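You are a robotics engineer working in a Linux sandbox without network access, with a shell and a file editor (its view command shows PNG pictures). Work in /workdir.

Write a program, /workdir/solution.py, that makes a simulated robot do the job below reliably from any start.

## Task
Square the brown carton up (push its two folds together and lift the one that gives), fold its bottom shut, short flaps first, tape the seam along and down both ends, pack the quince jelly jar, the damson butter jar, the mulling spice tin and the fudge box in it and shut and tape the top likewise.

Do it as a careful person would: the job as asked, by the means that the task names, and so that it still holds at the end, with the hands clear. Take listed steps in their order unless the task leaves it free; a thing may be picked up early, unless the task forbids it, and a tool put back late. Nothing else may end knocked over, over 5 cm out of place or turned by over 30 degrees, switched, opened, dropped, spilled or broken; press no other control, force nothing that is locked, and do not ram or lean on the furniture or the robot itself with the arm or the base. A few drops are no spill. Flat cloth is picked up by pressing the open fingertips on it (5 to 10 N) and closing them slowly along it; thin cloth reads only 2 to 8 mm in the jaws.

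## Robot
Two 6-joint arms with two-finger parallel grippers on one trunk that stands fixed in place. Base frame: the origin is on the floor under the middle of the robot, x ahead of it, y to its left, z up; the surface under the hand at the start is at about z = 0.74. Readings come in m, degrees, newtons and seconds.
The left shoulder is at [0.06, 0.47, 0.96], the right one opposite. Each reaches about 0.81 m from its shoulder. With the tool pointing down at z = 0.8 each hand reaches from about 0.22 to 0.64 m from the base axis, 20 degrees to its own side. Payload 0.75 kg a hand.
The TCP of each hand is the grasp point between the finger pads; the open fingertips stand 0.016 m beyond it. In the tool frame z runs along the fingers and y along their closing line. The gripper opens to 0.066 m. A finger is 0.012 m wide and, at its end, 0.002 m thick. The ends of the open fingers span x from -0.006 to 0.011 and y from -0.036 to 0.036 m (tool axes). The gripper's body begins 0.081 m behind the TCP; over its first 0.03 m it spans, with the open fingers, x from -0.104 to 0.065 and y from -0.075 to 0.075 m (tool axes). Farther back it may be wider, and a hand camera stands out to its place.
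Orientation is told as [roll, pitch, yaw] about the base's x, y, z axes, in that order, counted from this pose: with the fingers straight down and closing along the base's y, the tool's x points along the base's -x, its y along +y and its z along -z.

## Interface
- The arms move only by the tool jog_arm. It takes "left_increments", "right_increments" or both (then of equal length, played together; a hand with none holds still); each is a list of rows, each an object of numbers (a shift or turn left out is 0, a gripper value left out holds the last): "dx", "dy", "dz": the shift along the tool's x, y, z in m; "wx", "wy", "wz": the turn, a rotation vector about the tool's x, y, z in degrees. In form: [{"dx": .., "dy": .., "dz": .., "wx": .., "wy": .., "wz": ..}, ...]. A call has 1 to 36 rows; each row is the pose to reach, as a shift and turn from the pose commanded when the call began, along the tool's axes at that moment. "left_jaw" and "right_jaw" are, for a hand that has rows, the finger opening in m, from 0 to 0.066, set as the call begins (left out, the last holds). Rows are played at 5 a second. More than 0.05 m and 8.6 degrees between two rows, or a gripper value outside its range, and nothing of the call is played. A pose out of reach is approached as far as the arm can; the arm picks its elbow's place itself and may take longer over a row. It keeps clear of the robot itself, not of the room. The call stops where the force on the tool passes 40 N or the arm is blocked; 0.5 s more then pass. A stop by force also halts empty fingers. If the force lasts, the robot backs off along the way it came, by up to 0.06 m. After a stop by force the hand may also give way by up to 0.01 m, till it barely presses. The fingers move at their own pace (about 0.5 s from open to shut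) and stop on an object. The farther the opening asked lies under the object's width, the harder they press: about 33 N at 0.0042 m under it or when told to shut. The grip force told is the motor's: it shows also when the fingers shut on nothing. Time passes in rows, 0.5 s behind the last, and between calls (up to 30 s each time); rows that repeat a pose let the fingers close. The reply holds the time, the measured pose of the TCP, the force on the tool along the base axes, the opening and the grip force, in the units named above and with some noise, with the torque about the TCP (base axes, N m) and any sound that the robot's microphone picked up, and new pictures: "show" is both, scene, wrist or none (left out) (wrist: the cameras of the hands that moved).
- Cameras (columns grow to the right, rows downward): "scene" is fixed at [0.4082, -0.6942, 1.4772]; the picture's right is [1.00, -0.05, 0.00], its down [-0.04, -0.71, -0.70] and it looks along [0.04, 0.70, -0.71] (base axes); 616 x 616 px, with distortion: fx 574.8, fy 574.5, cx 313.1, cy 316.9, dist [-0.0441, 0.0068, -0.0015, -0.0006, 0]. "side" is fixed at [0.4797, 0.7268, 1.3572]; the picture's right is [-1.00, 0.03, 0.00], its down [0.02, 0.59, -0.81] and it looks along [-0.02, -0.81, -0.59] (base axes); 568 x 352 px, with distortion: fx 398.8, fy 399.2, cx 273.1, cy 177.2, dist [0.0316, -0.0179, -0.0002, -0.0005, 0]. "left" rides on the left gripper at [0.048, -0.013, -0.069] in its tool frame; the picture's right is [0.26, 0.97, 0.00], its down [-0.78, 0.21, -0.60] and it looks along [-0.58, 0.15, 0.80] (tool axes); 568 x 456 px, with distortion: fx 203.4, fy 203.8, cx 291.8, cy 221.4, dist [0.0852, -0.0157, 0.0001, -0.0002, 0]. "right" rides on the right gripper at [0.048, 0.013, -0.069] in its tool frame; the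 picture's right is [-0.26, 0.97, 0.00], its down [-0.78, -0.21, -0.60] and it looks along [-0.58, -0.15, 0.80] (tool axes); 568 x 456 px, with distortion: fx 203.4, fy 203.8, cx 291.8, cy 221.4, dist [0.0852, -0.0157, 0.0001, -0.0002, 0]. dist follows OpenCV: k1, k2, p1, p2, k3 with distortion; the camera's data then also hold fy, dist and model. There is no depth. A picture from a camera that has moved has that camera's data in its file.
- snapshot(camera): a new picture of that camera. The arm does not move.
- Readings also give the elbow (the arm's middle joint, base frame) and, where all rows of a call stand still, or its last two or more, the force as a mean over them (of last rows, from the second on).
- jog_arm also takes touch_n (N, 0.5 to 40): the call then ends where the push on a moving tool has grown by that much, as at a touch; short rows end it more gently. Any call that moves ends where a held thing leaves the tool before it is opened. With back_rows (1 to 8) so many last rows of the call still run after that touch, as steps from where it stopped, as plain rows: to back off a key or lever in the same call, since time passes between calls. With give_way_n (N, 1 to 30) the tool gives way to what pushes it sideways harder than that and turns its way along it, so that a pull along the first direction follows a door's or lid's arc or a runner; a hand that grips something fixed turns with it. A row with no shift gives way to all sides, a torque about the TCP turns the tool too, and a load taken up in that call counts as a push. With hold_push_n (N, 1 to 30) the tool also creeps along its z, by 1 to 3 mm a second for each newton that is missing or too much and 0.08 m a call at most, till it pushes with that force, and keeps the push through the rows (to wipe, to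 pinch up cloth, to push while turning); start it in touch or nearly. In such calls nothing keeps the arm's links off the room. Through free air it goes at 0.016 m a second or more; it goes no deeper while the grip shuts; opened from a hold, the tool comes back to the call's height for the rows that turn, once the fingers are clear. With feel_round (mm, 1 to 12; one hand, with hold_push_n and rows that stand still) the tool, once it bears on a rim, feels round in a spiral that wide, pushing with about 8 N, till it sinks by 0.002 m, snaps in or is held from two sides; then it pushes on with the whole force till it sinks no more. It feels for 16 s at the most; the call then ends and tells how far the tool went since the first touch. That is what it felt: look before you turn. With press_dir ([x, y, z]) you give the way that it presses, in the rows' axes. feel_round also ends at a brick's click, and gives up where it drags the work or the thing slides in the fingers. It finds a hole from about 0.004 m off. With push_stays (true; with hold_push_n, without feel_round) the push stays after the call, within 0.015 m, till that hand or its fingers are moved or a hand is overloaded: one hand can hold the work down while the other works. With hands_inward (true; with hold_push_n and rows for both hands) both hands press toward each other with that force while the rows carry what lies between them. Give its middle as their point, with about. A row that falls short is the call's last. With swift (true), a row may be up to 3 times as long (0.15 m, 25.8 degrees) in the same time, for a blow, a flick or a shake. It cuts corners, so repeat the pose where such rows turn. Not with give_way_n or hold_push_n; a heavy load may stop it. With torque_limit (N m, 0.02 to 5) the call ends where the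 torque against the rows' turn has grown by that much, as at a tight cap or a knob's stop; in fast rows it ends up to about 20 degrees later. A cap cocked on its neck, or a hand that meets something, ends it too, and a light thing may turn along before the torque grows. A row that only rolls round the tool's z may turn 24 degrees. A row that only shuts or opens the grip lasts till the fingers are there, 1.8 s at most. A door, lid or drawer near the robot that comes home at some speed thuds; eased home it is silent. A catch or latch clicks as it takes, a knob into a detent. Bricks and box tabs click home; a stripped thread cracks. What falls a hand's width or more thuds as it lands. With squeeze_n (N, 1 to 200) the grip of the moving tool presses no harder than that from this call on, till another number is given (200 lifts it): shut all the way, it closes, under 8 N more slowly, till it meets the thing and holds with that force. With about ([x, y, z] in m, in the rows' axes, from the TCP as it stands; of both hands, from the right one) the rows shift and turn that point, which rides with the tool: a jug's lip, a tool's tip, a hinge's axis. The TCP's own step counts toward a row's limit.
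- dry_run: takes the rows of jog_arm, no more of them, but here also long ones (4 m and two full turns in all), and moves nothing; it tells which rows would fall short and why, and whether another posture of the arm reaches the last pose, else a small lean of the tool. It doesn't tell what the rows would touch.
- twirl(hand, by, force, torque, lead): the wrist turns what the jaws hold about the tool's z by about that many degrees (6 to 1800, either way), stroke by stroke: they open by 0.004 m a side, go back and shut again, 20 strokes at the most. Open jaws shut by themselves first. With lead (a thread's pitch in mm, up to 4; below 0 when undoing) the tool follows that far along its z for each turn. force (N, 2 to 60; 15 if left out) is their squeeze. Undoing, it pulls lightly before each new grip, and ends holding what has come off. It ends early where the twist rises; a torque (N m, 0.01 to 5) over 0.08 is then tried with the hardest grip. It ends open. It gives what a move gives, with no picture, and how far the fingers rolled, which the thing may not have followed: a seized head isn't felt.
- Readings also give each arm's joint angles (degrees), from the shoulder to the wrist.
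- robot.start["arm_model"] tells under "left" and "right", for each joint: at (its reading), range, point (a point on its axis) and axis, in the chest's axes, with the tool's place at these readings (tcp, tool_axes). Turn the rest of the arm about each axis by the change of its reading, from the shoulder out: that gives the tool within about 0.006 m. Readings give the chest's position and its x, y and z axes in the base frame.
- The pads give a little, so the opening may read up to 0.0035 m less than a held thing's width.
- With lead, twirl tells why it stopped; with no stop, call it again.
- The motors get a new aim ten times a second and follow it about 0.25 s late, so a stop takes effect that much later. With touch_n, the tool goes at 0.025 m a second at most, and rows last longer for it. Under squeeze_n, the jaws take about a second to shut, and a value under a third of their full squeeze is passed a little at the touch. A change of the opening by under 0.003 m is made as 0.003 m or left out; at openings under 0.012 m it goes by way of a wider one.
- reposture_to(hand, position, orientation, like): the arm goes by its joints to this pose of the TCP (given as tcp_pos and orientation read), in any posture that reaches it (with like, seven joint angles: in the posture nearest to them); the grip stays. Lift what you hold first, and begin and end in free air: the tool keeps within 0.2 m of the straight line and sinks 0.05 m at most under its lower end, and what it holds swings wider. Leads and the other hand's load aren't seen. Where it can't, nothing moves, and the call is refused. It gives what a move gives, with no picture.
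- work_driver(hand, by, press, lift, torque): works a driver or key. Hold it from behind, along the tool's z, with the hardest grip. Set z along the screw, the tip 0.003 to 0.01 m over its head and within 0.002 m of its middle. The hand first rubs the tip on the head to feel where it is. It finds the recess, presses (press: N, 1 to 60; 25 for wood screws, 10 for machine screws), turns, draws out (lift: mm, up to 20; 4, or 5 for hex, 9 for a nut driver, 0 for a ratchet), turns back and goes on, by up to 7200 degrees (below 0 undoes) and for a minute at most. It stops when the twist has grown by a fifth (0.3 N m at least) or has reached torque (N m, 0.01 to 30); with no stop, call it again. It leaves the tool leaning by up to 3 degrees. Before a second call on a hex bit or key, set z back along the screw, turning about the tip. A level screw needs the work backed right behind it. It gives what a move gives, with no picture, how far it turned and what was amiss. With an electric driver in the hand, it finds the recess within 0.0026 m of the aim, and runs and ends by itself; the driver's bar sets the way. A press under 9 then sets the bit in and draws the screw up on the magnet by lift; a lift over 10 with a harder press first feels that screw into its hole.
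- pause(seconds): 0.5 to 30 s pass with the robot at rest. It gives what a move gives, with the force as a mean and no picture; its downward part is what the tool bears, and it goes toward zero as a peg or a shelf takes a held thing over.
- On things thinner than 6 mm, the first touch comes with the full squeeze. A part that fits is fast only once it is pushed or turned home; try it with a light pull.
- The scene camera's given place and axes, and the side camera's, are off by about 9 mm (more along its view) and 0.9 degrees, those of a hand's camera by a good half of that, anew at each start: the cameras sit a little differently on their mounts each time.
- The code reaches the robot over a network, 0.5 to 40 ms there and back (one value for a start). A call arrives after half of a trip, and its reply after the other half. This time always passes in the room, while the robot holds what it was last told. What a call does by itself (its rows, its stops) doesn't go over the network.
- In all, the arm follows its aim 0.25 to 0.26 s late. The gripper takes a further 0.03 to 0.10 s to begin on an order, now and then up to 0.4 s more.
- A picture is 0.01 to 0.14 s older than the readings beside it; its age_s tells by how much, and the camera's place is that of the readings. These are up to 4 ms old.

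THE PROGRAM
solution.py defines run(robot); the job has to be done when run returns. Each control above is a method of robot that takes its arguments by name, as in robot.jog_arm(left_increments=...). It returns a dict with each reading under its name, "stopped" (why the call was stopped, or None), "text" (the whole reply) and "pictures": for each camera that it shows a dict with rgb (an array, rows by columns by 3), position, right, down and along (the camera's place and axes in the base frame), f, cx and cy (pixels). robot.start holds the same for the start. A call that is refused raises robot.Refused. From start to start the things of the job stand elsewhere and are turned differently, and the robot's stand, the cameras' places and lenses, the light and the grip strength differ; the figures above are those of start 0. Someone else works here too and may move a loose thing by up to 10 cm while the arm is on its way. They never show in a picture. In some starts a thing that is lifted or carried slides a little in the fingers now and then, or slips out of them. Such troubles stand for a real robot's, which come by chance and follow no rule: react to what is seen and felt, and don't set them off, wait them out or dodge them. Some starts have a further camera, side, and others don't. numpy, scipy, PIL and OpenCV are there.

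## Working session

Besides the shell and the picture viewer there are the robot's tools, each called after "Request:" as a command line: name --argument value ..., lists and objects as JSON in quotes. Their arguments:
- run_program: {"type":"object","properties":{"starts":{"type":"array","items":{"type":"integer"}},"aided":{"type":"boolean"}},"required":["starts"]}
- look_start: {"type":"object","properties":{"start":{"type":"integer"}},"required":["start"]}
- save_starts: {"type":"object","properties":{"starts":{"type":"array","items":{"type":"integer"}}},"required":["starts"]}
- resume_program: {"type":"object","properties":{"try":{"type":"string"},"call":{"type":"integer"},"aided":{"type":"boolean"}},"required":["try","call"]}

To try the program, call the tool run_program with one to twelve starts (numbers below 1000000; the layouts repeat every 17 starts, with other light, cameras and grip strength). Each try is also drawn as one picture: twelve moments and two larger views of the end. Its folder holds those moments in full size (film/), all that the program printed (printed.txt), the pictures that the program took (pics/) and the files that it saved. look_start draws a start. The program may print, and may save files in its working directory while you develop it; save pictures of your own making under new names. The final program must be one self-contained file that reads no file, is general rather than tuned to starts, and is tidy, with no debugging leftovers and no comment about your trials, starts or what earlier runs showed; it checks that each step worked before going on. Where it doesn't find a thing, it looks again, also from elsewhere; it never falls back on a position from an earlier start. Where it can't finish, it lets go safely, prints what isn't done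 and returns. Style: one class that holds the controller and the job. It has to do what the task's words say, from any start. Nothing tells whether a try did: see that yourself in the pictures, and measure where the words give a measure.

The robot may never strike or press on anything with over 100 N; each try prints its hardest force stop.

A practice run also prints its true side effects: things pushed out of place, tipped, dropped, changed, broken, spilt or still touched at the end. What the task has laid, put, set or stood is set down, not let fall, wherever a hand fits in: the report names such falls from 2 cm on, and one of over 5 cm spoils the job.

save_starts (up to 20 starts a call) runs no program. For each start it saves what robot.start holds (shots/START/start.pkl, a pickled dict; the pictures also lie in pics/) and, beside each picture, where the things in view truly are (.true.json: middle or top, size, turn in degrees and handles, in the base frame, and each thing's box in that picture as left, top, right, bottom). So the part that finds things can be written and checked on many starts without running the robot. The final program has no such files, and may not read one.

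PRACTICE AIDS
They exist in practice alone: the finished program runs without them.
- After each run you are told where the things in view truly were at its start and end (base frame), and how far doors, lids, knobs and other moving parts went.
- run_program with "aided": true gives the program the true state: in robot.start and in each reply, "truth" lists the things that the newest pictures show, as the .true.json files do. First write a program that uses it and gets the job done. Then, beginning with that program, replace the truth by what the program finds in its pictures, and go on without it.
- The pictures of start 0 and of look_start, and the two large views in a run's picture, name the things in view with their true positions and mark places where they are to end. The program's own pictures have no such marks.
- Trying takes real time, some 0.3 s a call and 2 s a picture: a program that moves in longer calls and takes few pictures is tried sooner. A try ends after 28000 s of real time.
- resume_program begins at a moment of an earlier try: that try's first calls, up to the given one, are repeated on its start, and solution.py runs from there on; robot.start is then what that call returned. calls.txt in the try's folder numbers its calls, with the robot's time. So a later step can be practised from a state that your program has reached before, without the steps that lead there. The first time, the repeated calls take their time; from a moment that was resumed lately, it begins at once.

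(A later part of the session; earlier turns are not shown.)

```bash
cd /workdir/src; cat c_sight.py
```

```text
    # ---------------------------------------------------------------- seeing

    def init_sight(self):
        self.cameras = [name for name in CAMERAS if name in self.robot.start['pictures']]
        self.gains = {name: exposure_gain(self.robot.start['pictures'][name]) for name in self.cameras}
        self.state, self.doubt = np.zeros(STATE_SIZE), first_doubt()
        self.rng = np.random.default_rng(0)
        self.centre, self.turn, self.skew, self.rim, self.flaps = None, 0.0, 3.3 - 90, None, np.zeros(4)
        self.flap_doubt = np.ones(4)
        self.goods, self.gun, self.gun_seat = {}, None, GUN_SEAT

    def view_of(self, name, picture):
        view = {**prepare(picture, self.gains[name], name not in HANDS), 'name': name}
        if name in HANDS:
            view.update(joints=self.read_joints(name), tool=self.read_pose(name))
        return view

    def shoot(self, *names):
        return [self.view_of(name, self.call('snapshot', camera=name)['pictures'][name])
                for name in names if name in self.cameras]

    def camera(self, view, state=None):
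        """Where a view's camera truly is."""
        name, state = view['name'], self.state if state is None else state
        error, (place, axes) = state[MOUNT[name]] + state[WOBBLE[name]], view['camera']
        camera = place + axes @ error[:3], axes @ from_rotvec(error[3:])
        return corrected(name, view['joints'], state[JOINTS[name]], camera) if name in HANDS else camera

    def believe(self, state, doubt):
        """Takes over a new estimate; the hands' goals stay where the hands are."""
        for hand in HANDS:
            change = state[JOINTS[hand]] - self.state[JOINTS[hand]]
            self.goal[hand] = corrected(hand, self.joints[hand], change, self.goal[hand])
            self.joints[hand] = self.joints[hand] + change
        self.state, self.doubt = state, doubt

    def calibrate_mount(self, views):
        """Finds how a hand's camera sits from the tips of its open fingers, which stay dark in all its views."""
        view, bright = views[0], np.max([view['rgb'].max(axis=2) for view in views], axis=0)
        part, (point, axes) = MOUNT[view['name']], view['tool']
        tips = point + (np.array([[0.0096, 0.0332, -0.001], [0.0096, 0.047, -0.031], [-0.004, 0.0322, -0.001]])
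                        * np.array([[[1, 1, 1]], [[1, -1, 1]]])) @ axes.T

        def pixels(error):
            place, axes = view['camera']
            return project(view, (place + axes @ error[:3], axes @ from_rotvec(error[3:])), tips)[0]

        corners, contrasts = zip(*[find_corner(bright, finger) for finger in pixels(np.zeros(6))])
        error, prior = np.zeros(6), self.doubt[part, part]
        for _ in range(3):
            miss = (corners - pixels(error)[:, 0]).ravel()
            gain = np.array([(pixels(error + nudge) - pixels(error))[:, 0].ravel() / 1e-4
                             for nudge in 1e-4 * np.eye(6)]).T
            weight = prior @ gain.T @ np.linalg.inv(gain @ prior @ gain.T + 0.8 ** 2 * np.eye(4))
            error = weight @ (miss + gain @ error)
        if min(contrasts) > 50 and np.abs(miss).max() < 2.2:
            self.state[part], self.doubt[part, part] = error, prior - weight @ gain @ prior

    def plates(self, state):
        """The carton's walls and flaps in the base frame."""
        shear, axes = state[SHEAR], rot_z(state[TURN]) @ rot_x(state[TIP_A]) @ rot_y(state[TIP_B])
        if self.rim is None:
            middle = vec(HALF_WIDE * sin(shear), HALF_WIDE * cos(shear), WALL / 2)
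            plates = carton_plates(shear, np.zeros(4), np.zeros(4)) + middle
            return vec(state[X], state[Y], TABLE + 0.002 + state[LIFT]) + plates[..., [2, 0, 1]] @ axes.T
        plates = carton_plates(shear, state[FLAPS], np.full(4, 90.0 if self.rim == RIM_UPRIGHT else 0.0))
        if self.rim == RIM_UPRIGHT:
            plates[2::3, :, 2] += 0.04  # a false floor, as the goods hide the inside that high
        return vec(state[X], state[Y], self.rim + state[LIFT]) + plates @ axes.T

    def telling_pieces(self, state):
        """Which edge pieces show in pictures: not the floor's, and not those of a shut seam."""
        telling = np.ones((4, 3, len(OUTLINE)), bool)
        telling[:, 2] = self.rim != RIM_UPRIGHT
        telling[state[FLAPS] > 80, 1, 10:17] = False
        return telling.ravel()

    def measure(self, views, state, root, wide):
        """The carton's visible edge pieces: their shifts per standard deviation, edge odds, noise and views."""
        plates, nudges = self.plates(state), np.sqrt(np.sum(root ** 2, axis=1)) * 0.01 + 1e-9
        middles = edge_pieces(plates)[:, :2].mean(axis=1)
        moved = {k: edge_pieces(self.plates(state + nudges * (np.arange(STATE_SIZE) == k)))[:, :2].mean(axis=1)
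                 for k in range(11)}
        found = []
        for view in views:
            camera, name = self.camera(view, state), view['name']
            pieces = edge_pieces(plates, camera[0])
            pixels, depth, seen = pieces_in_view(view, camera, pieces, plates, 50 if wide else 0)
            seen &= self.telling_pieces(state)
            if seen.sum() < 4:
                continue
            here, shifts = project(view, camera, middles[seen])[0], np.zeros((STATE_SIZE, seen.sum(), 2))
            for k, points in moved.items():
                shifts[k] = (project(view, camera, points[seen])[0] - here) / nudges[k]
            for k in [*np.r_[MOUNT[name]], *(np.r_[JOINTS[name]] if name in HANDS else ())]:
                nudged = self.camera(view, state + nudges * (np.arange(STATE_SIZE) == k))
                shifts[k] = (project(view, nudged, middles[seen])[0] - here) / nudges[k]
            shifts[WOBBLE[name]] = shifts[MOUNT[name]]
            found.append((view, pixels[seen], np.einsum('kmc,kz->mcz', shifts, root), depth[seen]))
        if not found:
            return None
        spread = max(np.median(np.linalg.norm(shifts, axis=(1, 2))) for _, _, shifts, _ in found)
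        parts = []
        for view, pixels, shifts, depth in found:
            across, odds = edge_odds(view, pixels, int(np.clip(2.5 * spread, 24, 90)) if wide else 24)
            noise = 1.6 * np.hypot(1.2, 0.0015 * view['focal'][0] / depth)
            parts.append((np.einsum('mc,mcz->mz', across, shifts), odds, noise,
                          np.full(len(depth), CAMERAS.index(view['name']))))
        return [np.concatenate(column) for column in zip(*parts)]

    def scan_flaps(self, views, state):
        """The angle at which each upper flap's outline fits best."""
        angles, plates, spread, found = np.arange(-75, 121, 3.0), self.plates(state), self.flap_doubt, []
        trials = np.array([self.plates(np.r_[state[:7], np.full(4, angle), state[11:]])[1::3] for angle in angles])
        for side in range(4):
            near = np.abs(angles - self.flaps[side]) < 4 * spread[side] + 3
            scores = -((angles[near] - self.flaps[side]) / spread[side]) ** 2
            for view in views:
                camera = self.camera(view, state)
                pieces = edge_pieces(trials[near, side], camera[0])
                pixels, _, seen = pieces_in_view(view, camera, pieces, np.delete(plates, 1 + 3 * side, axis=0), 0)
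                piece = np.arange(len(seen)) % len(OUTLINE)
                seen &= piece >= 7
                if seen.any():
                    odds = gaussian_filter1d(edge_odds(view, pixels[seen], 14)[1], 2.2, axis=1)[:, 14]
                    taped = (np.repeat(angles[near], len(OUTLINE)) > 80) & (piece >= 10) & (piece < 17)
                    odds = np.where(taped[seen], np.maximum(odds, 1.3), odds)
                    scores += 0.7 * np.bincount(np.flatnonzero(seen) // len(OUTLINE), np.log(odds), len(scores))
            found.append(angles[near][np.argmax(scores)])
        return np.array(found)

    def fit_carton(self, views, state, doubt):
        """Fits the carton's edges in the views: the new state and covariance, and how well each camera agrees."""
        values, ways = np.linalg.eigh(doubt)
        root = (ways * np.sqrt(np.maximum(values, 0)))[:, values > 1e-12]
        z = np.zeros(root.shape[1])
        for stage, width in enumerate((1, 0.35, 0, 0)):
            if stage == 2 and self.flap_doubt.max() > 4:
                now = state + root @ z
                state = np.r_[state[:7], state[FLAPS] + self.scan_flaps(views, now) - now[FLAPS], state[11:]]
            measured = self.measure(views, state + root @ z, root, width == 1)
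            if measured is None:
                return state, doubt, np.zeros(len(CAMERAS))
            gain, odds, noise, cameras = measured
            step = width * best_shift(width * gain, odds, self.rng) if width else 0 * z
            for blur in (2.5, 2.0, 1.6):
                targets, sure = nearest_edges(odds, gain @ step, blur)
                weighted = gain.T * sure / noise ** 2
                information = np.eye(len(z)) + weighted @ gain
                step = np.linalg.solve(information, weighted @ targets - z)
            z = z + step
        agreement = np.log(pick(gaussian_filter1d(odds, 1.6, axis=1), gain @ step))
        doubt = root @ np.linalg.solve(information, root.T)
        return state + root @ z, doubt, np.bincount(cameras, agreement, len(CAMERAS))

    def expectation(self, spread, still=False):
        """The state and covariance before a look; spread is that of the carton's place, turn and shear."""
        state, doubt = self.state.copy(), self.doubt.copy()
        state[:11] = *self.centre, self.turn, self.skew, 0, 0, 0, *self.flaps
        fresh = np.zeros(STATE_SIZE)
        fresh[:11] = spread[0], spread[0], spread[1], spread[2], 0.0012, 0.5, 0.5, *np.minimum(self.flap_doubt, 14)
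        for name in CAMERAS:
            state[WOBBLE[name]] = 0
            fresh[WOBBLE[name]] = np.repeat((0.001, 0.3) if name in HANDS else (0.0006, 0.04), 3)
        kept = (fresh == 0) | (still & (np.arange(STATE_SIZE) < 4))
        return state, doubt * np.outer(kept, kept) + np.diag(fresh ** 2)

    def fit_one_by_one(self, views, state, doubt):
        """Fits the fixed cameras' views first and then each hand's, leaving out those that do not agree."""
        total, fixed = np.zeros(len(CAMERAS)), [view for view in views if view['name'] not in HANDS]
        for group in [fixed] + [[view] for view in views if view['name'] in HANDS]:
            *fitted, agreement = self.fit_carton(group, state, doubt)
            total += agreement
            if agreement.sum() > 18:
                state, doubt = fitted
        return state, doubt, total

    def expect(self, side, angle, doubt):
        self.flaps[side], self.flap_doubt[side] = angle, doubt

    def see_carton(self, shift=0.012, turn=5, shear=2.5, views=None, still=False, search=False):
        """Finds the carton near where it is expected, and learns the cameras' and the arms' errors from it."""
        def attempt(fit, widen, centre):
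            state, doubt = self.expectation(widen * vec(shift, turn, shear), still and widen == 1)
            return *fit(views, np.r_[centre, state[2:]], doubt), fit

        views, fits, methods = views or self.shoot(*CAMERAS), [], (self.fit_carton, self.fit_one_by_one)
        trials = [(fit, widen, self.centre) for widen in (1, 2.5) for fit in methods]
        trials += [(methods[1], 2.5, self.centre + 0.07 * vec(cos(angle), sin(angle)))
                   for angle in range(30, 360, 60) if search]
        enough = 70 if self.rim or not search else 75 * len(views) if self.arms_known(views) else np.inf
        for trial in trials:
            fits.append(attempt(*trial))
            state, doubt, agreement, fit = max(fits, key=lambda fitted: fitted[2].sum())
            if agreement.sum() > enough and agreement.min() > -8 and (len(fits) > 1 or self.arms_known(views)):
                break
        if np.linalg.norm(state[:2] - self.centre) > 2.5 * shift or enough == np.inf:
            centred = attempt(fit, 2.5, state[:2])
            if centred[2].sum() > 0.9 * agreement.sum():
                state, doubt, agreement, _ = centred
        if agreement.sum() < 35:
            return False
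        self.believe(state, doubt)
        self.centre, self.turn, self.skew, self.flaps = state[:2].copy(), state[TURN], state[SHEAR], state[FLAPS].copy()
        return True

    def arms_known(self, views):
        return all(np.trace(self.doubt[JOINTS[view['name']], JOINTS[view['name']]]) < 3 for view in views)

    def look_twice(self, see, name):
        """Where a thing is not seen, the hands that are clear of the work step up and back, and look again."""
        if see():
            return
        clear = {hand: goal for hand, goal in self.goal.items() if goal[0][2] > (self.rim or TABLE) + 0.05}
        if clear:
            self.move(**{hand: (point + vec(-0.02, 0, 0.04), axes) for hand, (point, axes) in clear.items()})
        found = see()
        if clear:
            self.move(**clear)
        if not found:
            raise RuntimeError(f'the {name} is not to be seen')

    def find_carton(self, **spread):
        self.look_twice(lambda: self.see_carton(search=True, **spread), 'carton')

    def locate(self, views, name, near, reach, yaws, cell):
        """The few places within reach of `near` where a thing's top fits the views best, as (score, place, yaw)."""
        size = int(max(np.linalg.norm(outline, axis=1).max() for _, outline, _ in SHAPES[name]) / cell + 0.008 / cell)
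        half, fields = round(reach / cell), []
        for height, _, colour in SHAPES[name]:
            total, weight = 0, 0.05
            for view in views:
                rgb, known = plan_view(view, self.camera(view), vec(*near, height), (half + size) * cell, cell)
                known = known[..., None] * (1 if view['name'] in HANDS else 0.3)
                edges = edge_field(np.log(cv2.GaussianBlur(rgb, (0, 0), 0.8) + 14), 0.04 * cell / 0.001)
                total, weight = total + np.dstack([tints(rgb, view['wood'])[colour], edges]) * known, weight + known
            fields.append(np.float32(total / weight))
        scores = np.mean([[cv2.matchTemplate(field, template(outline @ rot_z(yaw)[:2, :2].T, size, cell), cv2.TM_CCORR)
                           for yaw in yaws] for field, (_, outline, _) in zip(fields, SHAPES[name])], axis=0)
        places, found = near + cell * np.mgrid[-half:half + 1, -half:half + 1].T, []
        for _ in range(5):
            best = np.unravel_index(np.argmax(scores), scores.shape)
            found.append((scores[best], places[best[1:]], yaws[best[0]]))
            scores[:, np.linalg.norm(places - places[best[1:]], axis=2) < 0.03] = 0
        return found

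    def refine(self, views, name, place, yaw):
        """The best fit close to a place, in the hands' views alone."""
        yaws = yaw + np.arange(-7.5, 8, 1.5) if name in YAWS else [0.0]
        return self.locate([view for view in views if view['name'] in HANDS], name, place, 0.012, yaws, 0.001)[0]

    def match_goods(self, views, names, near, reach):
        """Finds the goods together, as each takes a place of its own."""
        def worth(choice):
            gaps = pdist(np.array([place for _, place, _ in choice]))
            stayed = [name in self.goods and np.linalg.norm(place - self.goods[name][0]) < 0.015
                      for name, (_, place, _) in zip(names, choice)]
            odd_gaps = 9 * np.sum(gaps < 0.045) + 0.15 * np.sum(gaps > 0.17)
            return sum(score for score, _, _ in choice) + 0.25 * sum(stayed) - odd_gaps

        options = [self.locate(views, name, near, reach, YAWS.get(name, [0.0]), 0.002) for name in names]
        return dict(zip(names, max(product(*options), key=worth)))

    def see_goods(self, views):
        views = views + self.shoot('left', 'scene', 'side')
        found = self.match_goods(views, list(GOODS), self.flat(0.03, 0.39, 0)[:2], 0.24)
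        self.goods = {name: (place, yaw) for name, (score, place, yaw) in found.items() if score > 0.5}
        return len(self.goods) == len(GOODS)

    def see_good(self, name):
        """Finds the thing that the left hand is over."""
        views = self.shoot('left', 'scene', 'side')
        middle = np.mean([place for place, _ in self.goods.values()], axis=0)
        found = self.match_goods(views, list(self.goods), middle, 0.18)
        self.goods.update({other: (place, yaw) for other, (score, place, yaw) in found.items() if score > 0.9})
        score, place, yaw = self.refine(views, name, *found[name][1:])
        if score > 0.8:
            self.goods[name] = place, yaw
        return score > 0.8

    def see_packed(self, name, a, b):
        """Whether the left hand sees the thing's top at its place in the carton."""
        found = self.locate(self.shoot('left'), name, self.at(a, b, 0)[:2], 0.026, YAWS.get(name, [0.0]), 0.002)
        return found[0][0] > 0.7

    def see_gun(self, near, reach):
        views = self.shoot('right', 'scene')
        _, place, yaw = self.locate(views, 'tape gun', near, reach, YAWS['tape gun'], 0.003)[0]
        score, place, yaw = self.refine(views, 'tape gun', place, yaw)
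        if score > 0.7:
            self.gun = vec(*place, GUN_MIDDLE_HEIGHT), yaw
        return score > 0.7

    def see_gun_in_hand(self):
        """Finds how the gun sits in the jaws, from its red parts and its roll's rims in the hand's own picture."""
        view, spread = self.shoot('right')[0], vec(0.004, 0.001, 0.002, 1.2, 2.5, 2.5)
        rgb, camera, (point, axes) = view['rgb'][:230], self.camera(view), self.pose('right')
        red = tints(rgb, view['wood'])['red'] * above(0.28, warmth(rgb)[0], 0.12) - 0.5 * above(rgb.max(axis=2), 25, 20)
        edges = edge_field(np.log(cv2.GaussianBlur(rgb, (0, 0), 1.2) + 14), 0.03) * view['maps'][:230, :, 4:]
        edges = cv2.GaussianBlur(np.float32(edges), (0, 0), 2)

        def cost(z):
            middle, gun = gun_in_hand(GUN_SEAT + z * spread)
            *parts, rims = (project(view, camera, point + (middle + part @ gun.T) @ axes.T)[0] for part in GUN_PARTS)
            mask = np.zeros(red.shape, np.uint8)
            for pixels in parts:
                cv2.fillConvexPoly(mask, cv2.convexHull(np.int32(16 * pixels)), 1, cv2.LINE_8, 4)
            found = cv2.remap(edges, np.float32(rims[:, 1:] + rims[:, :-1]) / 2, None, cv2.INTER_LINEAR) @ (1, -1j)
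            across = 1j * unit(np.diff(rims, axis=1)) @ (1, 1j)
            return np.sum(np.log(1 + z ** 2)) - np.sum(red[mask > 0]) / 60 - np.sum(found * across ** 2).real

        def search(start, size):
            simplex = start + np.r_[np.zeros((1, 6)), size * np.eye(6)]
            return minimize(cost, start, method='Nelder-Mead',
                            options={'initial_simplex': simplex, 'maxfev': 600, 'xatol': 0.02, 'fatol': 0.05})

        starts = ((vec(0, 0, 1, 0, 5, 1), 1.5), (np.zeros(6), -3), ((self.gun_seat - GUN_SEAT) / spread, 1))
        best = min((search(*start) for start in starts), key=lambda result: result.fun)
        if best.fun > -40:
            raise RuntimeError('the tape gun is not seen in the jaws')
        self.gun_seat = GUN_SEAT + best.x * spread
```

```bash
cd /workdir/src; cat w_dev.py z_final.py; cat a_eyes.py | sed -n 1,140p
```

```text
# ======================================================================== development wrapper
import glob, os, pickle, time, traceback


def rpy_of(axes):
    return Rotation.from_matrix(axes @ TOOL_DOWN).as_euler('xyz', degrees=True)


def true_standing(T):
    c = T['brown carton']; A = (c['yaw'] + 90) % 180 - 90; P = {'front': np.array(c['centre'][:2])}
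    for k in ('left', 'right', 'back'):
        for n, f in ((k + ' wall', 'centre'), (k + ' bottom flap', 'pivot'), (k + ' top flap', 'pivot')):
            if n in T: P[k] = np.array(T[n][f][:2]); break
    if 'back' in P: m = (P['front'] + P['back']) / 2
    elif 'left' in P and 'right' in P: m = (P['left'] + P['right']) / 2
    else: m = np.array(T['inside']['top'][:2])
    d = rot_z(-A)[:2, :2] @ (P['front'] - m); skew = np.degrees(np.arctan(d[0] / d[1]))
    flaps = {}
    for n, t in T.items():
        if 'flap' in n and t['pivot'][2] > c['centre'][2]:
            d = rot_z(-A)[:2, :2] @ (np.array(t['pivot'][:2]) - m)
            flaps[(FAR if d[0] > 0 else NEAR) if n.split()[0] in ('left', 'right') else (LEFT if d[1] > 0 else RIGHT)] = t['now']
    return m, A, skew, flaps


def true_opening(T):
    return T['left wall']['now'] if 'left wall' in T else T['right wall']['now'] if 'right wall' in T else 180 - T['back wall']['now'] if 'back wall' in T else np.nan


def true_roller(T, centre, turn, rim, guess):
    from scipy.optimize import least_squares
    t = T.get('red tape gun')
    if not t or 'handles' not in t: return None
    d = np.subtract(t['handles'][0], t['centre'])
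    def res(r):
        G = guess @ from_rotvec(r)
        return np.r_[(G @ [-.093, -.0165, 0] - d) * 2000, (np.degrees(np.arccos(G[2, 2])) - t['tilt']) / .3, ((np.degrees(np.arctan2(G[1, 0], G[0, 0])) - t['yaw'] + 180) % 360 - 180) * np.hypot(G[0, 0], G[1, 0]) / .4, r / 15]
    G = guess @ from_rotvec(least_squares(res, np.zeros(3)).x); M = rot_z(turn); g = M.T @ G
    return (t['centre'] + G @ GUN_ROLLER - vec(*centre, rim)) @ M, np.degrees(np.arctan2(g[0, 0], -g[2, 0])), round(np.degrees(np.arcsin(g[0, 2])))


TRUE_NAME = {'fudge box': 'fudge box', 'spice tin': 'mulling spice tin', 'quince jar': 'quince jelly jar', 'damson jar': 'damson butter jar'}


class Logged(CartonPacker):
    KEEP = ('robot', 'out', 'log', 'reading', 'began', 'looks', 'T')

    def __init__(self, robot):
        self.n = 0; self.out = open('out.txt', 'w'); self.log = []; self.looks = []; self.began = time.time(); self.T = {}; self.first = 0; self.sounds = []
        self.note_truth(robot.start)
        super().__init__(robot)
        if robot.start['time'] > 0:
            key = self.key(robot.start)
            best = (1e9,)
            for f in sorted(glob.glob('/workdir/runs/*/states.pkl'))[::-1]:
                for k, v in pickle.load(open(f, 'rb')).items():
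                    d = np.abs(np.subtract(k, key)); d = max(d[0] * 0.002, d[1:].max())
                    if d < best[0]: best = (d, f, v)
            if best[0] > 0.006: raise SystemExit('no state for ' + str(key))
            self.__dict__.update(best[2]); self.say('resumed', best[:2], self.first)

    @staticmethod
    def key(r): return (round(r['time'], 1), *r['left_tcp_pos'], *r['right_tcp_pos'])

    def say(self, *a): print(*a, file=self.out, flush=True)

    def note_truth(self, reply):
        if 'truth' in reply: self.T = {t['name'].replace('brown carton ', ''): t for t in reply['truth']}

    def truth_text(self):
        T, o = self.T, ''
        if 'brown carton' in T:
            c = T['brown carton']
            if 60 < c['tilt'] < 120:
                try:
                    m, A, sk, fl = true_standing(T)
                    o += f"S({m[0]*1000:.0f},{m[1]*1000:.0f},{c['centre'][2]*1000:.0f}) A{A:.0f} t{c['tilt']} sk{sk:.0f} " + ' '.join('FLNR'[k] + f'{v:.0f}' for k, v in sorted(fl.items()))
                except Exception: o += 'S?'
            else: o += f"C({c['centre'][0]*1000:.0f},{c['centre'][1]*1000:.0f},{c['centre'][2]*1000:.0f}) y{c['yaw']:.0f} t{c['tilt']} th{true_opening(T):.0f}"
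        return o

    def call(self, control, **arguments):
        reply = super().call(control, **arguments); self.n += 1; self.note_truth(reply)
        self.sounds += [x.strip() for line in reply.get('text', '').splitlines() if line.startswith('heard:') for x in line[6:].split(',')]
        self.log.append(dict(n=self.n, control=control, L={k: v for k, v in reply.items() if k != 'pictures'}))
        if control == 'jog_arm': self.pending = [h for h in HANDS if h + '_increments' in arguments]
        return reply

    def move(self, *a, **k):
        import sys
        f = sys._getframe(1)
        while f.f_code.co_name in ('move', 'grip', 'feel', 'take', 'release', 'after_stop', 'carry', 'drag'): f = f.f_back
        n = len(self.sounds)
        try: super().move(*a, **k)
        finally:
            L = self.reading; s = f"[{self.n}] {f.f_code.co_name}:{f.f_lineno} t={L['time']} {self.truth_text()}"
            for h in HANDS:
                if k.get(h) is not None: s += f" |{h[0]} e={np.round(self.lag(h)*1000).astype(int)} F={np.round(L[h+'_wrist_force']).astype(int)} w={L[h+'_grip_width']*1000:.0f}"
            if self.sounds[n:]: s += ' HEARD ' + ','.join(self.sounds[n:])
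            if L.get('stopped'): s += ' STOP ' + L['stopped'][:90]
            self.say(s + self.extra())
            self.log[-1]['goal'] = dict(self.goal); self.log[-1]['at'] = (f.f_code.co_name, f.f_lineno)
        key = self.first, f.f_code.co_name
        if key in FAULTS:
            FAULTS[key] -= 1
            if FAULTS[key] == 0: raise RuntimeError('injected')

    def inspect(self):
        self.move(right=[(self.at(0.1, -0.2, 0.15), aim(self.turn + 90, 20)), (self.at(0.17, -0.1, 0.05), aim(self.turn + 100, 25))], swing=True)
        self.shoot('right', 'scene')

    def extra(self):
        s = ''
        if self.gun_lifted and self.T.get('red tape gun', {}).get('tilt', 0) > 65:
            r = true_roller(self.T, self.centre, self.turn, self.rim, self.pose('right')[1] @ gun_in_hand(self.gun_seat)[1])
            if r: s += f" roller{np.round(r[0]*1000).astype(int)}/{np.round((self.roller()-r[0])*1000).astype(int)} l{r[1]:.0f} k{r[2]}"
        elif self.T.get('red tape gun', {}).get('tilt', 0) > 1: t = self.T['red tape gun']; s += f" G{t['centre']} y{t['yaw']} t{t['tilt']}"
        for k, n in TRUE_NAME.items():
            t = self.T.get(n)
            if t and (t['foot_top_z'][0] > .7495 or t['tilt'] > 1): s += f" {k[:3]}{np.round(np.array(t['centre'])*1000).astype(int)}t{t['tilt']}"
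        return s

    def work(self):
        S = {}; steps = self.steps()
        try:
            for i in range(self.first, min(len(steps), LAST + 1)):
                self.first = i
                if self.n:
                    S[self.key(self.reading)] = pickle.loads(pickle.dumps({k: v for k, v in self.__dict__.items() if k not in self.KEEP}))
                    pickle.dump(S, open('states.pkl', 'wb'))
                self.say(f'=== {i} {steps[i][0]} call={self.n} t={self.reading["time"]} W={time.time()-self.began:.0f}')
                steps[i][1]()
            self.say('=== END', self.reading['time'])
            if INSPECT and i == 18 and 'Fake' not in str(self.robot): self.inspect()
        except Exception:
            self.say('=== FAILED', traceback.format_exc()[-900:])
            if 'Fake' in str(self.robot): raise
            for c in self.robot.start['pictures']: self.call('snapshot', camera=c)
            self.let_go()
        finally:
            pickle.dump(self.log, open('log.pkl', 'wb')); pickle.dump(self.looks, open('looks.pkl', 'wb'))


class Watched(Logged):
    """Logs what the eyes find beside the truth, and keeps the looks."""

    def note_truth(self, reply):
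        super().note_truth(reply)

    def shoot(self, *names):
        import sys
        f = sys._getframe(1)
        while f.f_code.co_name.split('_')[0] in ('see', 'find', 'look', '<lambda>'): f = f.f_back
        T, pics, views = {}, {}, []
        for c in names:
            if c not in self.cameras: continue
            p = self.call('snapshot', camera=c)['pictures'][c]; T.update(self.T); views.append(self.view_of(c, p))
            pics[c] = {k: v for k, v in p.items() if k != 'rgb'}; pics[c]['sum'] = int(p['rgb'].sum())
        self.T = T
        self.looks.append(dict(tag=sys._getframe(1).f_code.co_name, at=(f.f_code.co_name, f.f_lineno), step=self.first, n=self.n, T=T, pics=pics, L={k: v for k, v in self.reading.items() if k not in ('pictures', 'truth')},
                               me=pickle.dumps({k: v for k, v in self.__dict__.items() if k not in self.KEEP})))
        return views

    def see_carton(self, *a, **k):
        t = time.process_time(); self.agreement = np.zeros(4); ok = super().see_carton(*a, **k); FITS.clear(); i = lambda v: np.round(v).astype(int)
        self.looks[-1].setdefault('calls', []).append((a[:3], {x: y for x, y in k.items() if x != 'views'})); self.looks[-1]['after'] = self.state.copy()
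        s = f"   see#{len(self.looks)-1} {'' if ok else 'LOST '}ag{i(self.agreement)} {time.process_time()-t:.1f}s {i(self.centre*1000)} A{self.turn:.0f} sk{self.skew:.0f}" + (f" fl{i(self.flaps)}" if self.rim else '')
        try:
            c = self.T['brown carton']
            if self.rim is None: e = np.r_[(self.centre - c['centre'][:2]) * 1000, self.turn - c['yaw'] - 90, self.skew + 90 - true_opening(self.T)]; fe = ''
            else:
                m, A, sk, fl = true_standing(self.T); e = np.r_[(self.centre - m) * 1000, self.turn - A, self.skew - sk]; fe = i([self.flaps[k] - fl.get(k, self.flaps[k]) for k in range(4)])
            s += f" ERR{i(e)}{fe}" + (' BAD' if np.abs(e[:2]).max() > 9 or abs(e[2]) > 3 else '') + self.inside_text()
        except Exception: pass
        self.say(s); return ok

    def fit_carton(self, *a):
        FITS.append(super().fit_carton(*a)); return FITS[-1]

    def fit_one_by_one(self, *a):
        FITS.append(super().fit_one_by_one(*a)); return FITS[-1]

    def believe(self, state, doubt):
        self.agreement = next((r[2] for r in FITS[::-1] if r[0] is state), np.zeros(4)); super().believe(state, doubt)

    def inside_text(self):
        s = ''
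        for k, n in TRUE_NAME.items():
            t = self.T.get(n)
            if t and self.first > 8:
                d = rot_z(-self.turn) @ (vec(*t['centre']) - vec(*self.centre, FLOOR))
                if abs(d[0]) < .12 and abs(d[1]) < .08 and (k == list(GOODS)[min(self.first - 9, 3)] or t['tilt'] or self.first == 13): s += f" {k[:3]}{np.round(d*1000).astype(int)}t{t['tilt']}"
        return s

    def thing_text(self, name, place, yaw):
        t = self.T.get(TRUE_NAME.get(name, 'red tape gun'))
        return f" {name[:3]}{np.round(place[:2]*1000).astype(int)}" + (f"ERR{np.round((place[:2]-t['centre'][:2])*1000).astype(int)}" + (f"{(yaw-t['yaw']+90)%180-90:.0f}" if name in YAWS else '') if t else '')

    def match_goods(self, *a):
        r = super().match_goods(*a)
        if self.first == 0: self.say(f'   goods#{len(self.looks)-1}', *[self.thing_text(n, p, y) + f' {s:.2f}' for n, (s, p, y) in r.items()])
        return r

    def refine(self, views, name, *a):
        r = super().refine(views, name, *a); self.say(f'   refine#{len(self.looks)-1}', self.thing_text(name, *r[1:]), f'{r[0]:.2f}'); return r

    def see_gun_in_hand(self):
        try: super().see_gun_in_hand()
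        finally: self.say(f'   seat#{len(self.looks)-1}', np.round((self.gun_seat - GUN_SEAT) * vec(1e3, 1e3, 1e3, 1, 1, 1)), self.extra())

    def see_packed(self, name, a, b):
        r = super().see_packed(name, a, b); self.say(f'   packed#{len(self.looks)-1}', name, r); return r

    def attempt(self, action):
        def noted():
            try: action()
            except RuntimeError as e: self.say('   RETRY', e); raise
        return super().attempt(noted)


FITS = []
FAULTS = {}
LAST = 99
INSPECT = False


def run(robot):
    Watched(robot).work()

    def work(self):
        steps = self.steps()
        for number, (name, step) in enumerate(steps):
            try:
                step()
            except Exception as trouble:
                print(f'Could not {name}, as {trouble}.')
                print('Not done:', ', '.join(name for name, _ in steps[number:]))
                self.let_go()
                return
        print('The carton is packed, shut and taped.')


def run(robot):
    CartonPacker(robot).work()


def carton_plates(shear, upper, lower):
    """Corners (12, 4, 3) of the walls and flaps in the carton's a, b, h; `upper` and `lower` are flap angles."""
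    slant, up = HALF_WIDE * vec(sin(shear), cos(shear), 0), vec(0, 0, 1)
    corners = [vec(HALF_LONG * a, 0, 0) + b * slant for a, b in ((1, -1), (1, 1), (-1, 1), (-1, -1), (1, -1))]
    plates = []
    for side, (first, last) in enumerate(zip(corners, corners[1:])):
        along = (last - first) / np.linalg.norm(last - first)
        inward = vec(-along[1], along[0], 0)
        drop, inset, length = (0.004, 0.006, 0.078) if side in (FAR, NEAR) else (0.0, 0.003, FLAP)
        for hinge, reach, inset in ((drop, (2 * drop - WALL) * up, 0),
                                    (drop, length * (sin(upper[side]) * inward + cos(upper[side]) * up), inset),
                                    (WALL - drop, length * (sin(lower[side]) * inward - cos(lower[side]) * up), inset)):
            p, q = first + inset * along - hinge * up, last - inset * along - hinge * up
            plates.append([p, q, q + reach, p + reach])
    return np.array(plates)


def unit(vectors):
    return vectors / np.maximum(np.linalg.norm(vectors, axis=-1, keepdims=True), 1e-9)


def project(view, camera, points):
    """Pixels and depths of points for a camera given as (place, axes)."""
    local = (points - camera[0]) @ camera[1]
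    return local[..., :2] / np.maximum(local[..., 2:], 0.01) * view['focal'] + view['middle'], local[..., 2]


def hidden(points, eye, plates):
    """Which points lie behind one of the plates."""
    first, second = plates[:, 1] - plates[:, 0], plates[:, 3] - plates[:, 0]
    normal = unit(np.cross(first, second))
    rays = points - eye
    slope = rays @ normal.T
    part = np.sum((plates[:, 0] - eye) * normal, axis=1) / np.where(np.abs(slope) < 1e-9, 1e-9, slope)
    hit = eye + part[..., None] * rays[:, None] - plates[:, 0]
    inside = np.ones(part.shape, bool)
    for edge in (first, second):
        inside &= np.abs(np.sum(hit * edge, axis=2) / np.sum(edge ** 2, axis=1) - 0.5) < 0.5
    return np.any(inside & (part > 0) & ((1 - part) * np.abs(slope) > 0.0019), axis=1)


def warmth(rgb):
    """Hue (0 is red, 1 yellow) and saturation of warm colours."""
    red, green, blue = np.moveaxis(rgb, -1, 0)
    return (green - blue + 2) / np.maximum(red - blue + 4, 1), (red - blue) / (red + 8)


def exposure_gain(picture):
    """The factor that brings a dark camera's view of the table to the usual brightness."""
    rgb = cv2.blur(picture['rgb'].astype(np.float32), (3, 3))
    hue, saturation = warmth(rgb)
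    wood = (np.abs(hue - 0.57) < 0.22) & (saturation > 0.27) & (rgb[..., 0] > 24)
    return float(np.clip(120 / np.percentile(rgb[wood][:, 2], 75), 1, 2)) if wood.mean() > 0.02 else 1.0


def prepare(picture, gain, fixed):
    """A picture without distortion, with maps of brightness, hue, saturation, card colour and what is not robot.

    Card turns pale yellow where it is overexposed, and the fixed cameras see the arms' lit faces.
    """
    focal, middle = vec(picture['f'], picture.get('fy', picture['f'])), vec(picture['cx'], picture['cy'])
    lens = np.array([[focal[0], 0, middle[0]], [0, focal[1], middle[1]], [0, 0, 1]])
    rgb = cv2.undistort(np.ascontiguousarray(picture['rgb']), lens, np.array(picture.get('dist', np.zeros(5)), float))
    rgb = cv2.GaussianBlur(np.minimum(gain * rgb.astype(np.float32), 255), (0, 0), 0.7)
    soft = cv2.GaussianBlur(rgb, (0, 0), 1.0)
    red, (hue, saturation) = soft[..., 0], warmth(soft)
    wood = (np.abs(hue - 0.55) < 0.25) & (saturation > 0.15) & (red > 90)
    card = (hue > 0.35) & ((hue < 0.79) | (red > 246)) & (saturation > 0.27 - 0.13 * above(red, 190, 56)) & (red > 24)
    grey = max(100, np.median(soft[card][:, 2])) if fixed and card.any() else 100
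    robot = ((red < grey) & (saturation < 0.3) & (saturation > -0.7)) | (red < 24)
    robot = cv2.dilate(cv2.morphologyEx(robot.astype(np.uint8), cv2.MORPH_OPEN, np.ones((7, 7))), np.ones((7, 7)))
    shades = np.log(rgb + 14) @ np.float32([[0.33, 1, 1], [0.34, -2, 0], [0.33, 1, -1]])
    left, _, right = np.linalg.svd(np.array([picture['right'], picture['down'], picture['along']], float).T)
    return {'rgb': rgb, 'focal': focal, 'middle': middle,
            'camera': (np.array(picture['position'], float), left @ right),
            'maps': np.dstack([shades, card, 1 - robot]).astype(np.float32),
            'wood': (np.median(hue[wood]), np.median(saturation[wood])) if wood.any() else (0.57, 0.4)}


def outline_places():
    """Short pieces of a plate's outline, the hinge first: start, end and a point inside, in parts of its sides."""
    ring = np.array([[0, 0], [1, 0], [1, 1], [0, 1], [0, 0]], float)
    return np.array([[p + (q - p) * (k + part) / count + depth * vec(p[1] - q[1], q[0] - p[0])
                      for part, depth in ((0.1, 0), (0.9, 0), (0.5, 0.05))]
                     for p, q, count in zip(ring, ring[1:], (7, 3, 7, 3)) for k in range(count)])


OUTLINE = outline_places()


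def edge_pieces(plates, eye=None):
    """The outlines' pieces in space, on the faces that are turned to the eye."""
    spans, corner = plates[:, [1, 3]] - plates[:, :1], plates[:, 0]
    if eye is not None:
        normal = unit(np.cross(spans[:, 0], spans[:, 1]))
        facing = np.sum(normal * unit(eye - plates.mean(axis=1)), axis=1)
        corner = corner + 0.0017 * normal * np.tanh(8 * facing)[:, None]
    return (corner[:, None, None] + OUTLINE @ spans[:, None]).reshape(-1, 3, 3)


def pieces_in_view(view, camera, pieces, plates, margin):
    """The pieces' pixels and depths, and which of them the camera can see past the plates."""
    pixels, depth = project(view, camera, pieces)
    size = vec(*view['rgb'].shape[1::-1])
    seen = ((depth.min(axis=1) > 0.04) & np.all(np.abs(pixels[:, 2] - size / 2) < size / 2 + margin, axis=1)
            & (np.linalg.norm(pixels[:, 0] - pixels[:, 1], axis=1) > 3))
    seen[seen] = ~hidden(pieces[seen, :2].mean(axis=1), camera[0], plates)
    return pixels, depth[:, 2], seen


def edge_odds(view, pixels, reach):
    """For each piece and each shift across it, in pixels: how much more likely a card edge is there than by chance."""
    along = pixels[:, 1] - pixels[:, 0]
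    across = unit(along[:, ::-1] * vec(-1, 1))
    across *= np.where(np.sum(across * (pixels[:, 2] - pixels[:, 0]), axis=1) < 0, -1, 1)[:, None]
    grid = (pixels[:, None, None, 0] + np.linspace(0, 1, 7)[:, None, None] * along[:, None, None]
            + np.arange(-reach, reach + 1)[:, None] * across[:, None, None]).astype(np.float32)
    flat = grid.reshape(len(grid), -1, 2)
    samples = np.dstack([cv2.remap(view['maps'][..., part], flat, None, cv2.INTER_LINEAR)
                         for part in (slice(3), slice(3, 5))])
    profile = samples.reshape(*grid.shape[:3], 5).mean(axis=1)
    shades, card, known = profile[..., :3], profile[..., 3], np.clip(4 * profile[..., 4] - 3, 0, 1)
    slope, curve = (gaussian_filter1d(shades, 1.0, axis=1, order=order) for order in (1, 2))
    energy = slope ** 2 + 1.7 * curve ** 2
    noise = np.median(energy, axis=1, keepdims=True) + vec(0.003, 0.002, 0.003) ** 2
    strength = np.sum(energy / noise, axis=2)
    peak = strength / maximum_filter1d(strength + 1e-6, 7, axis=1)
    edge = strength ** 1.5 / (strength ** 1.5 + 25 ** 1.5) * peak ** 2
    card = maximum_filter1d(card, 5, axis=1, origin=-2)
    edge *= card * known
    clutter = gaussian_filter1d(edge, 15, axis=1) + 0.04
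    return across, known * (0.2 + 0.2 * card + 0.65 * edge / clutter) + 1 - known


def pick(table, shifts):
    middle = table.shape[1] // 2
    return table[np.arange(len(table)), np.clip(np.rint(shifts).astype(int) + middle, 0, 2 * middle)]
```

```bash
cd /workdir/dev; cat nw4.py; cat wall.py; cat lg.sh; ls /workdir/runs/075_start402 | head -30
```

```text
"nw4.py runs: the near edge in the TRUE carton's frame"
import glob,re,sys,pickle,numpy as np
sys.path.insert(0,'/workdir'); import solution as S
for d in sorted(sum([glob.glob(f'/workdir/runs/{p}') for p in sys.argv[1:]],[])):
    try: L=pickle.load(open(d+'/log.pkl','rb'))
    except Exception: continue
    rows=[]; n=0
    for l in L:
        at=l.get('at',[''])[0]
        if at in('tape_seam','tape_near_wall','press_near_wall','cut_tape') and 'truth' in l['L']:
            T={t['name'].replace('brown carton ',''):t for t in l['L']['truth']}
            try: m,A,sk,fl=S.true_standing(T)
            except Exception: rows.append('?'); continue
            rim=T['brown carton']['foot_top_z'][1]-.001
            r=S.true_roller(T,m,A,rim,l['goal']['right'][1]@S.gun_in_hand(S.GUN_SEAT)[1])
            if r is None: rows.append('?'); continue
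            s=''.join('R' if x=='rip' else '!' for line in l['L']['text'].splitlines() if line.startswith('heard') for x in re.findall(r'\b(rip|snap)\b',line))
            a,b,h=r[0]*1000
            if n<1 and a<0: rows.append(f"{-a:.0f},{h:.0f}{s}")
            if at=='press_near_wall' and s: n+=1
        elif at in ('lift_gun','drop_gun_grip','back_off') and rows:
            print(d[-3:],'top' if rim<.88 else 'bot',' '.join(rows[:14])); rows=[]; n=0
"wall.py runs key cam : rectified end walls (a=+-0.1135), b -90..90, h +20..-110"
import sys,pickle,glob,numpy as np,cv2
from ov import pics_of
from PIL import Image
sys.path.insert(0,'/workdir'); import solution as S
tiles=[]
for run in sys.argv[1].split(','):
 for d in sorted(glob.glob('/workdir/runs/'+run)):
  L=pickle.load(open(d+'/looks.pkl','rb'))
  for key in sys.argv[2].split(','):
    st,k=key.split(':'); c=[l for l in L if l['step']==int(st) and (k.lstrip('-').isdigit() or l['at'][0]==k)]
    if not c: continue
    for l in ([c[int(k)]] if k.lstrip('-').isdigit() else c):
      P=pics_of(d,l); j=S.CartonPacker.__new__(S.CartonPacker); j.__dict__.update(pickle.loads(l['me'])); j.reading=l['L']
      if 'after' in l: j.state=l['after']; j.centre,j.turn=j.state[:2],j.state[2]
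      for c in sys.argv[3].split(','):
        if c not in P: continue
        v=j.view_of(c,{**l['pics'][c],'rgb':np.array(Image.open(P[c]).convert('RGB'))}); cam=j.camera(v)
        loc=(cam[0]-j.at(0,0,0))@S.rot_z(j.turn); s=np.sign(loc[0])
        if abs(loc[0])<.14: continue
        b,h=np.meshgrid(np.arange(-90,90,.6),np.arange(20,-110,-.6)); pts=j.at(0,0,0)+np.stack([0*b+s*113.5,s*b,h],-1)/1000@S.rot_z(j.turn).T
        u=np.float32(S.project(v,cam,pts)[0]); o=cv2.remap(np.array(Image.open(P[c]).convert('RGB')),u[...,0],u[...,1],cv2.INTER_CUBIC); o=np.uint8(255*(o/255.)**.6)
        for hh in (0,25,50,75): cv2.line(o,(0,int((20+hh)/.6)),(14,int((20+hh)/.6)),(0,0,255),2)
        cv2.putText(o,f"{d.split('/')[-1]} {key} {c} {'far' if s>0 else 'near'}",(3,14),0,.42,(0,0,255),1); tiles.append(o)
n=min(5,len(tiles))
while len(tiles)%n: tiles.append(np.zeros_like(tiles[0]))
Image.fromarray(np.vstack([np.hstack(tiles[i:i+n]) for i in range(0,len(tiles),n)])).save('/tmp/m.png')
#!/bin/bash
# lg.sh run-glob step [pattern]: the log from that step on
for d in /workdir/runs/$1; do echo "# $(basename $d)"; awk -v a=${2%-*} -v b=${2#*-} '/^=== [0-9]/{on=($2>=a && $2<=b)} on' $d/out.txt | grep -E "${3:-.}" | grep -v -E '^ +(\^|~|self\.|File|try|steps|paths|return|raise)' | sed -E 's/ S\(/(/; s/fold_//; s/_flaps//; s/ t=[0-9.]+//; s/\[ +/[/g; s/  +/ /g; s/-0 /0 /g' | cut -c1-${W:-190}; done
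calls.txt
film
film.png
log.pkl
looks.pkl
out.txt
pics
printed.txt
solution.py
states.pkl
sums.pkl
```

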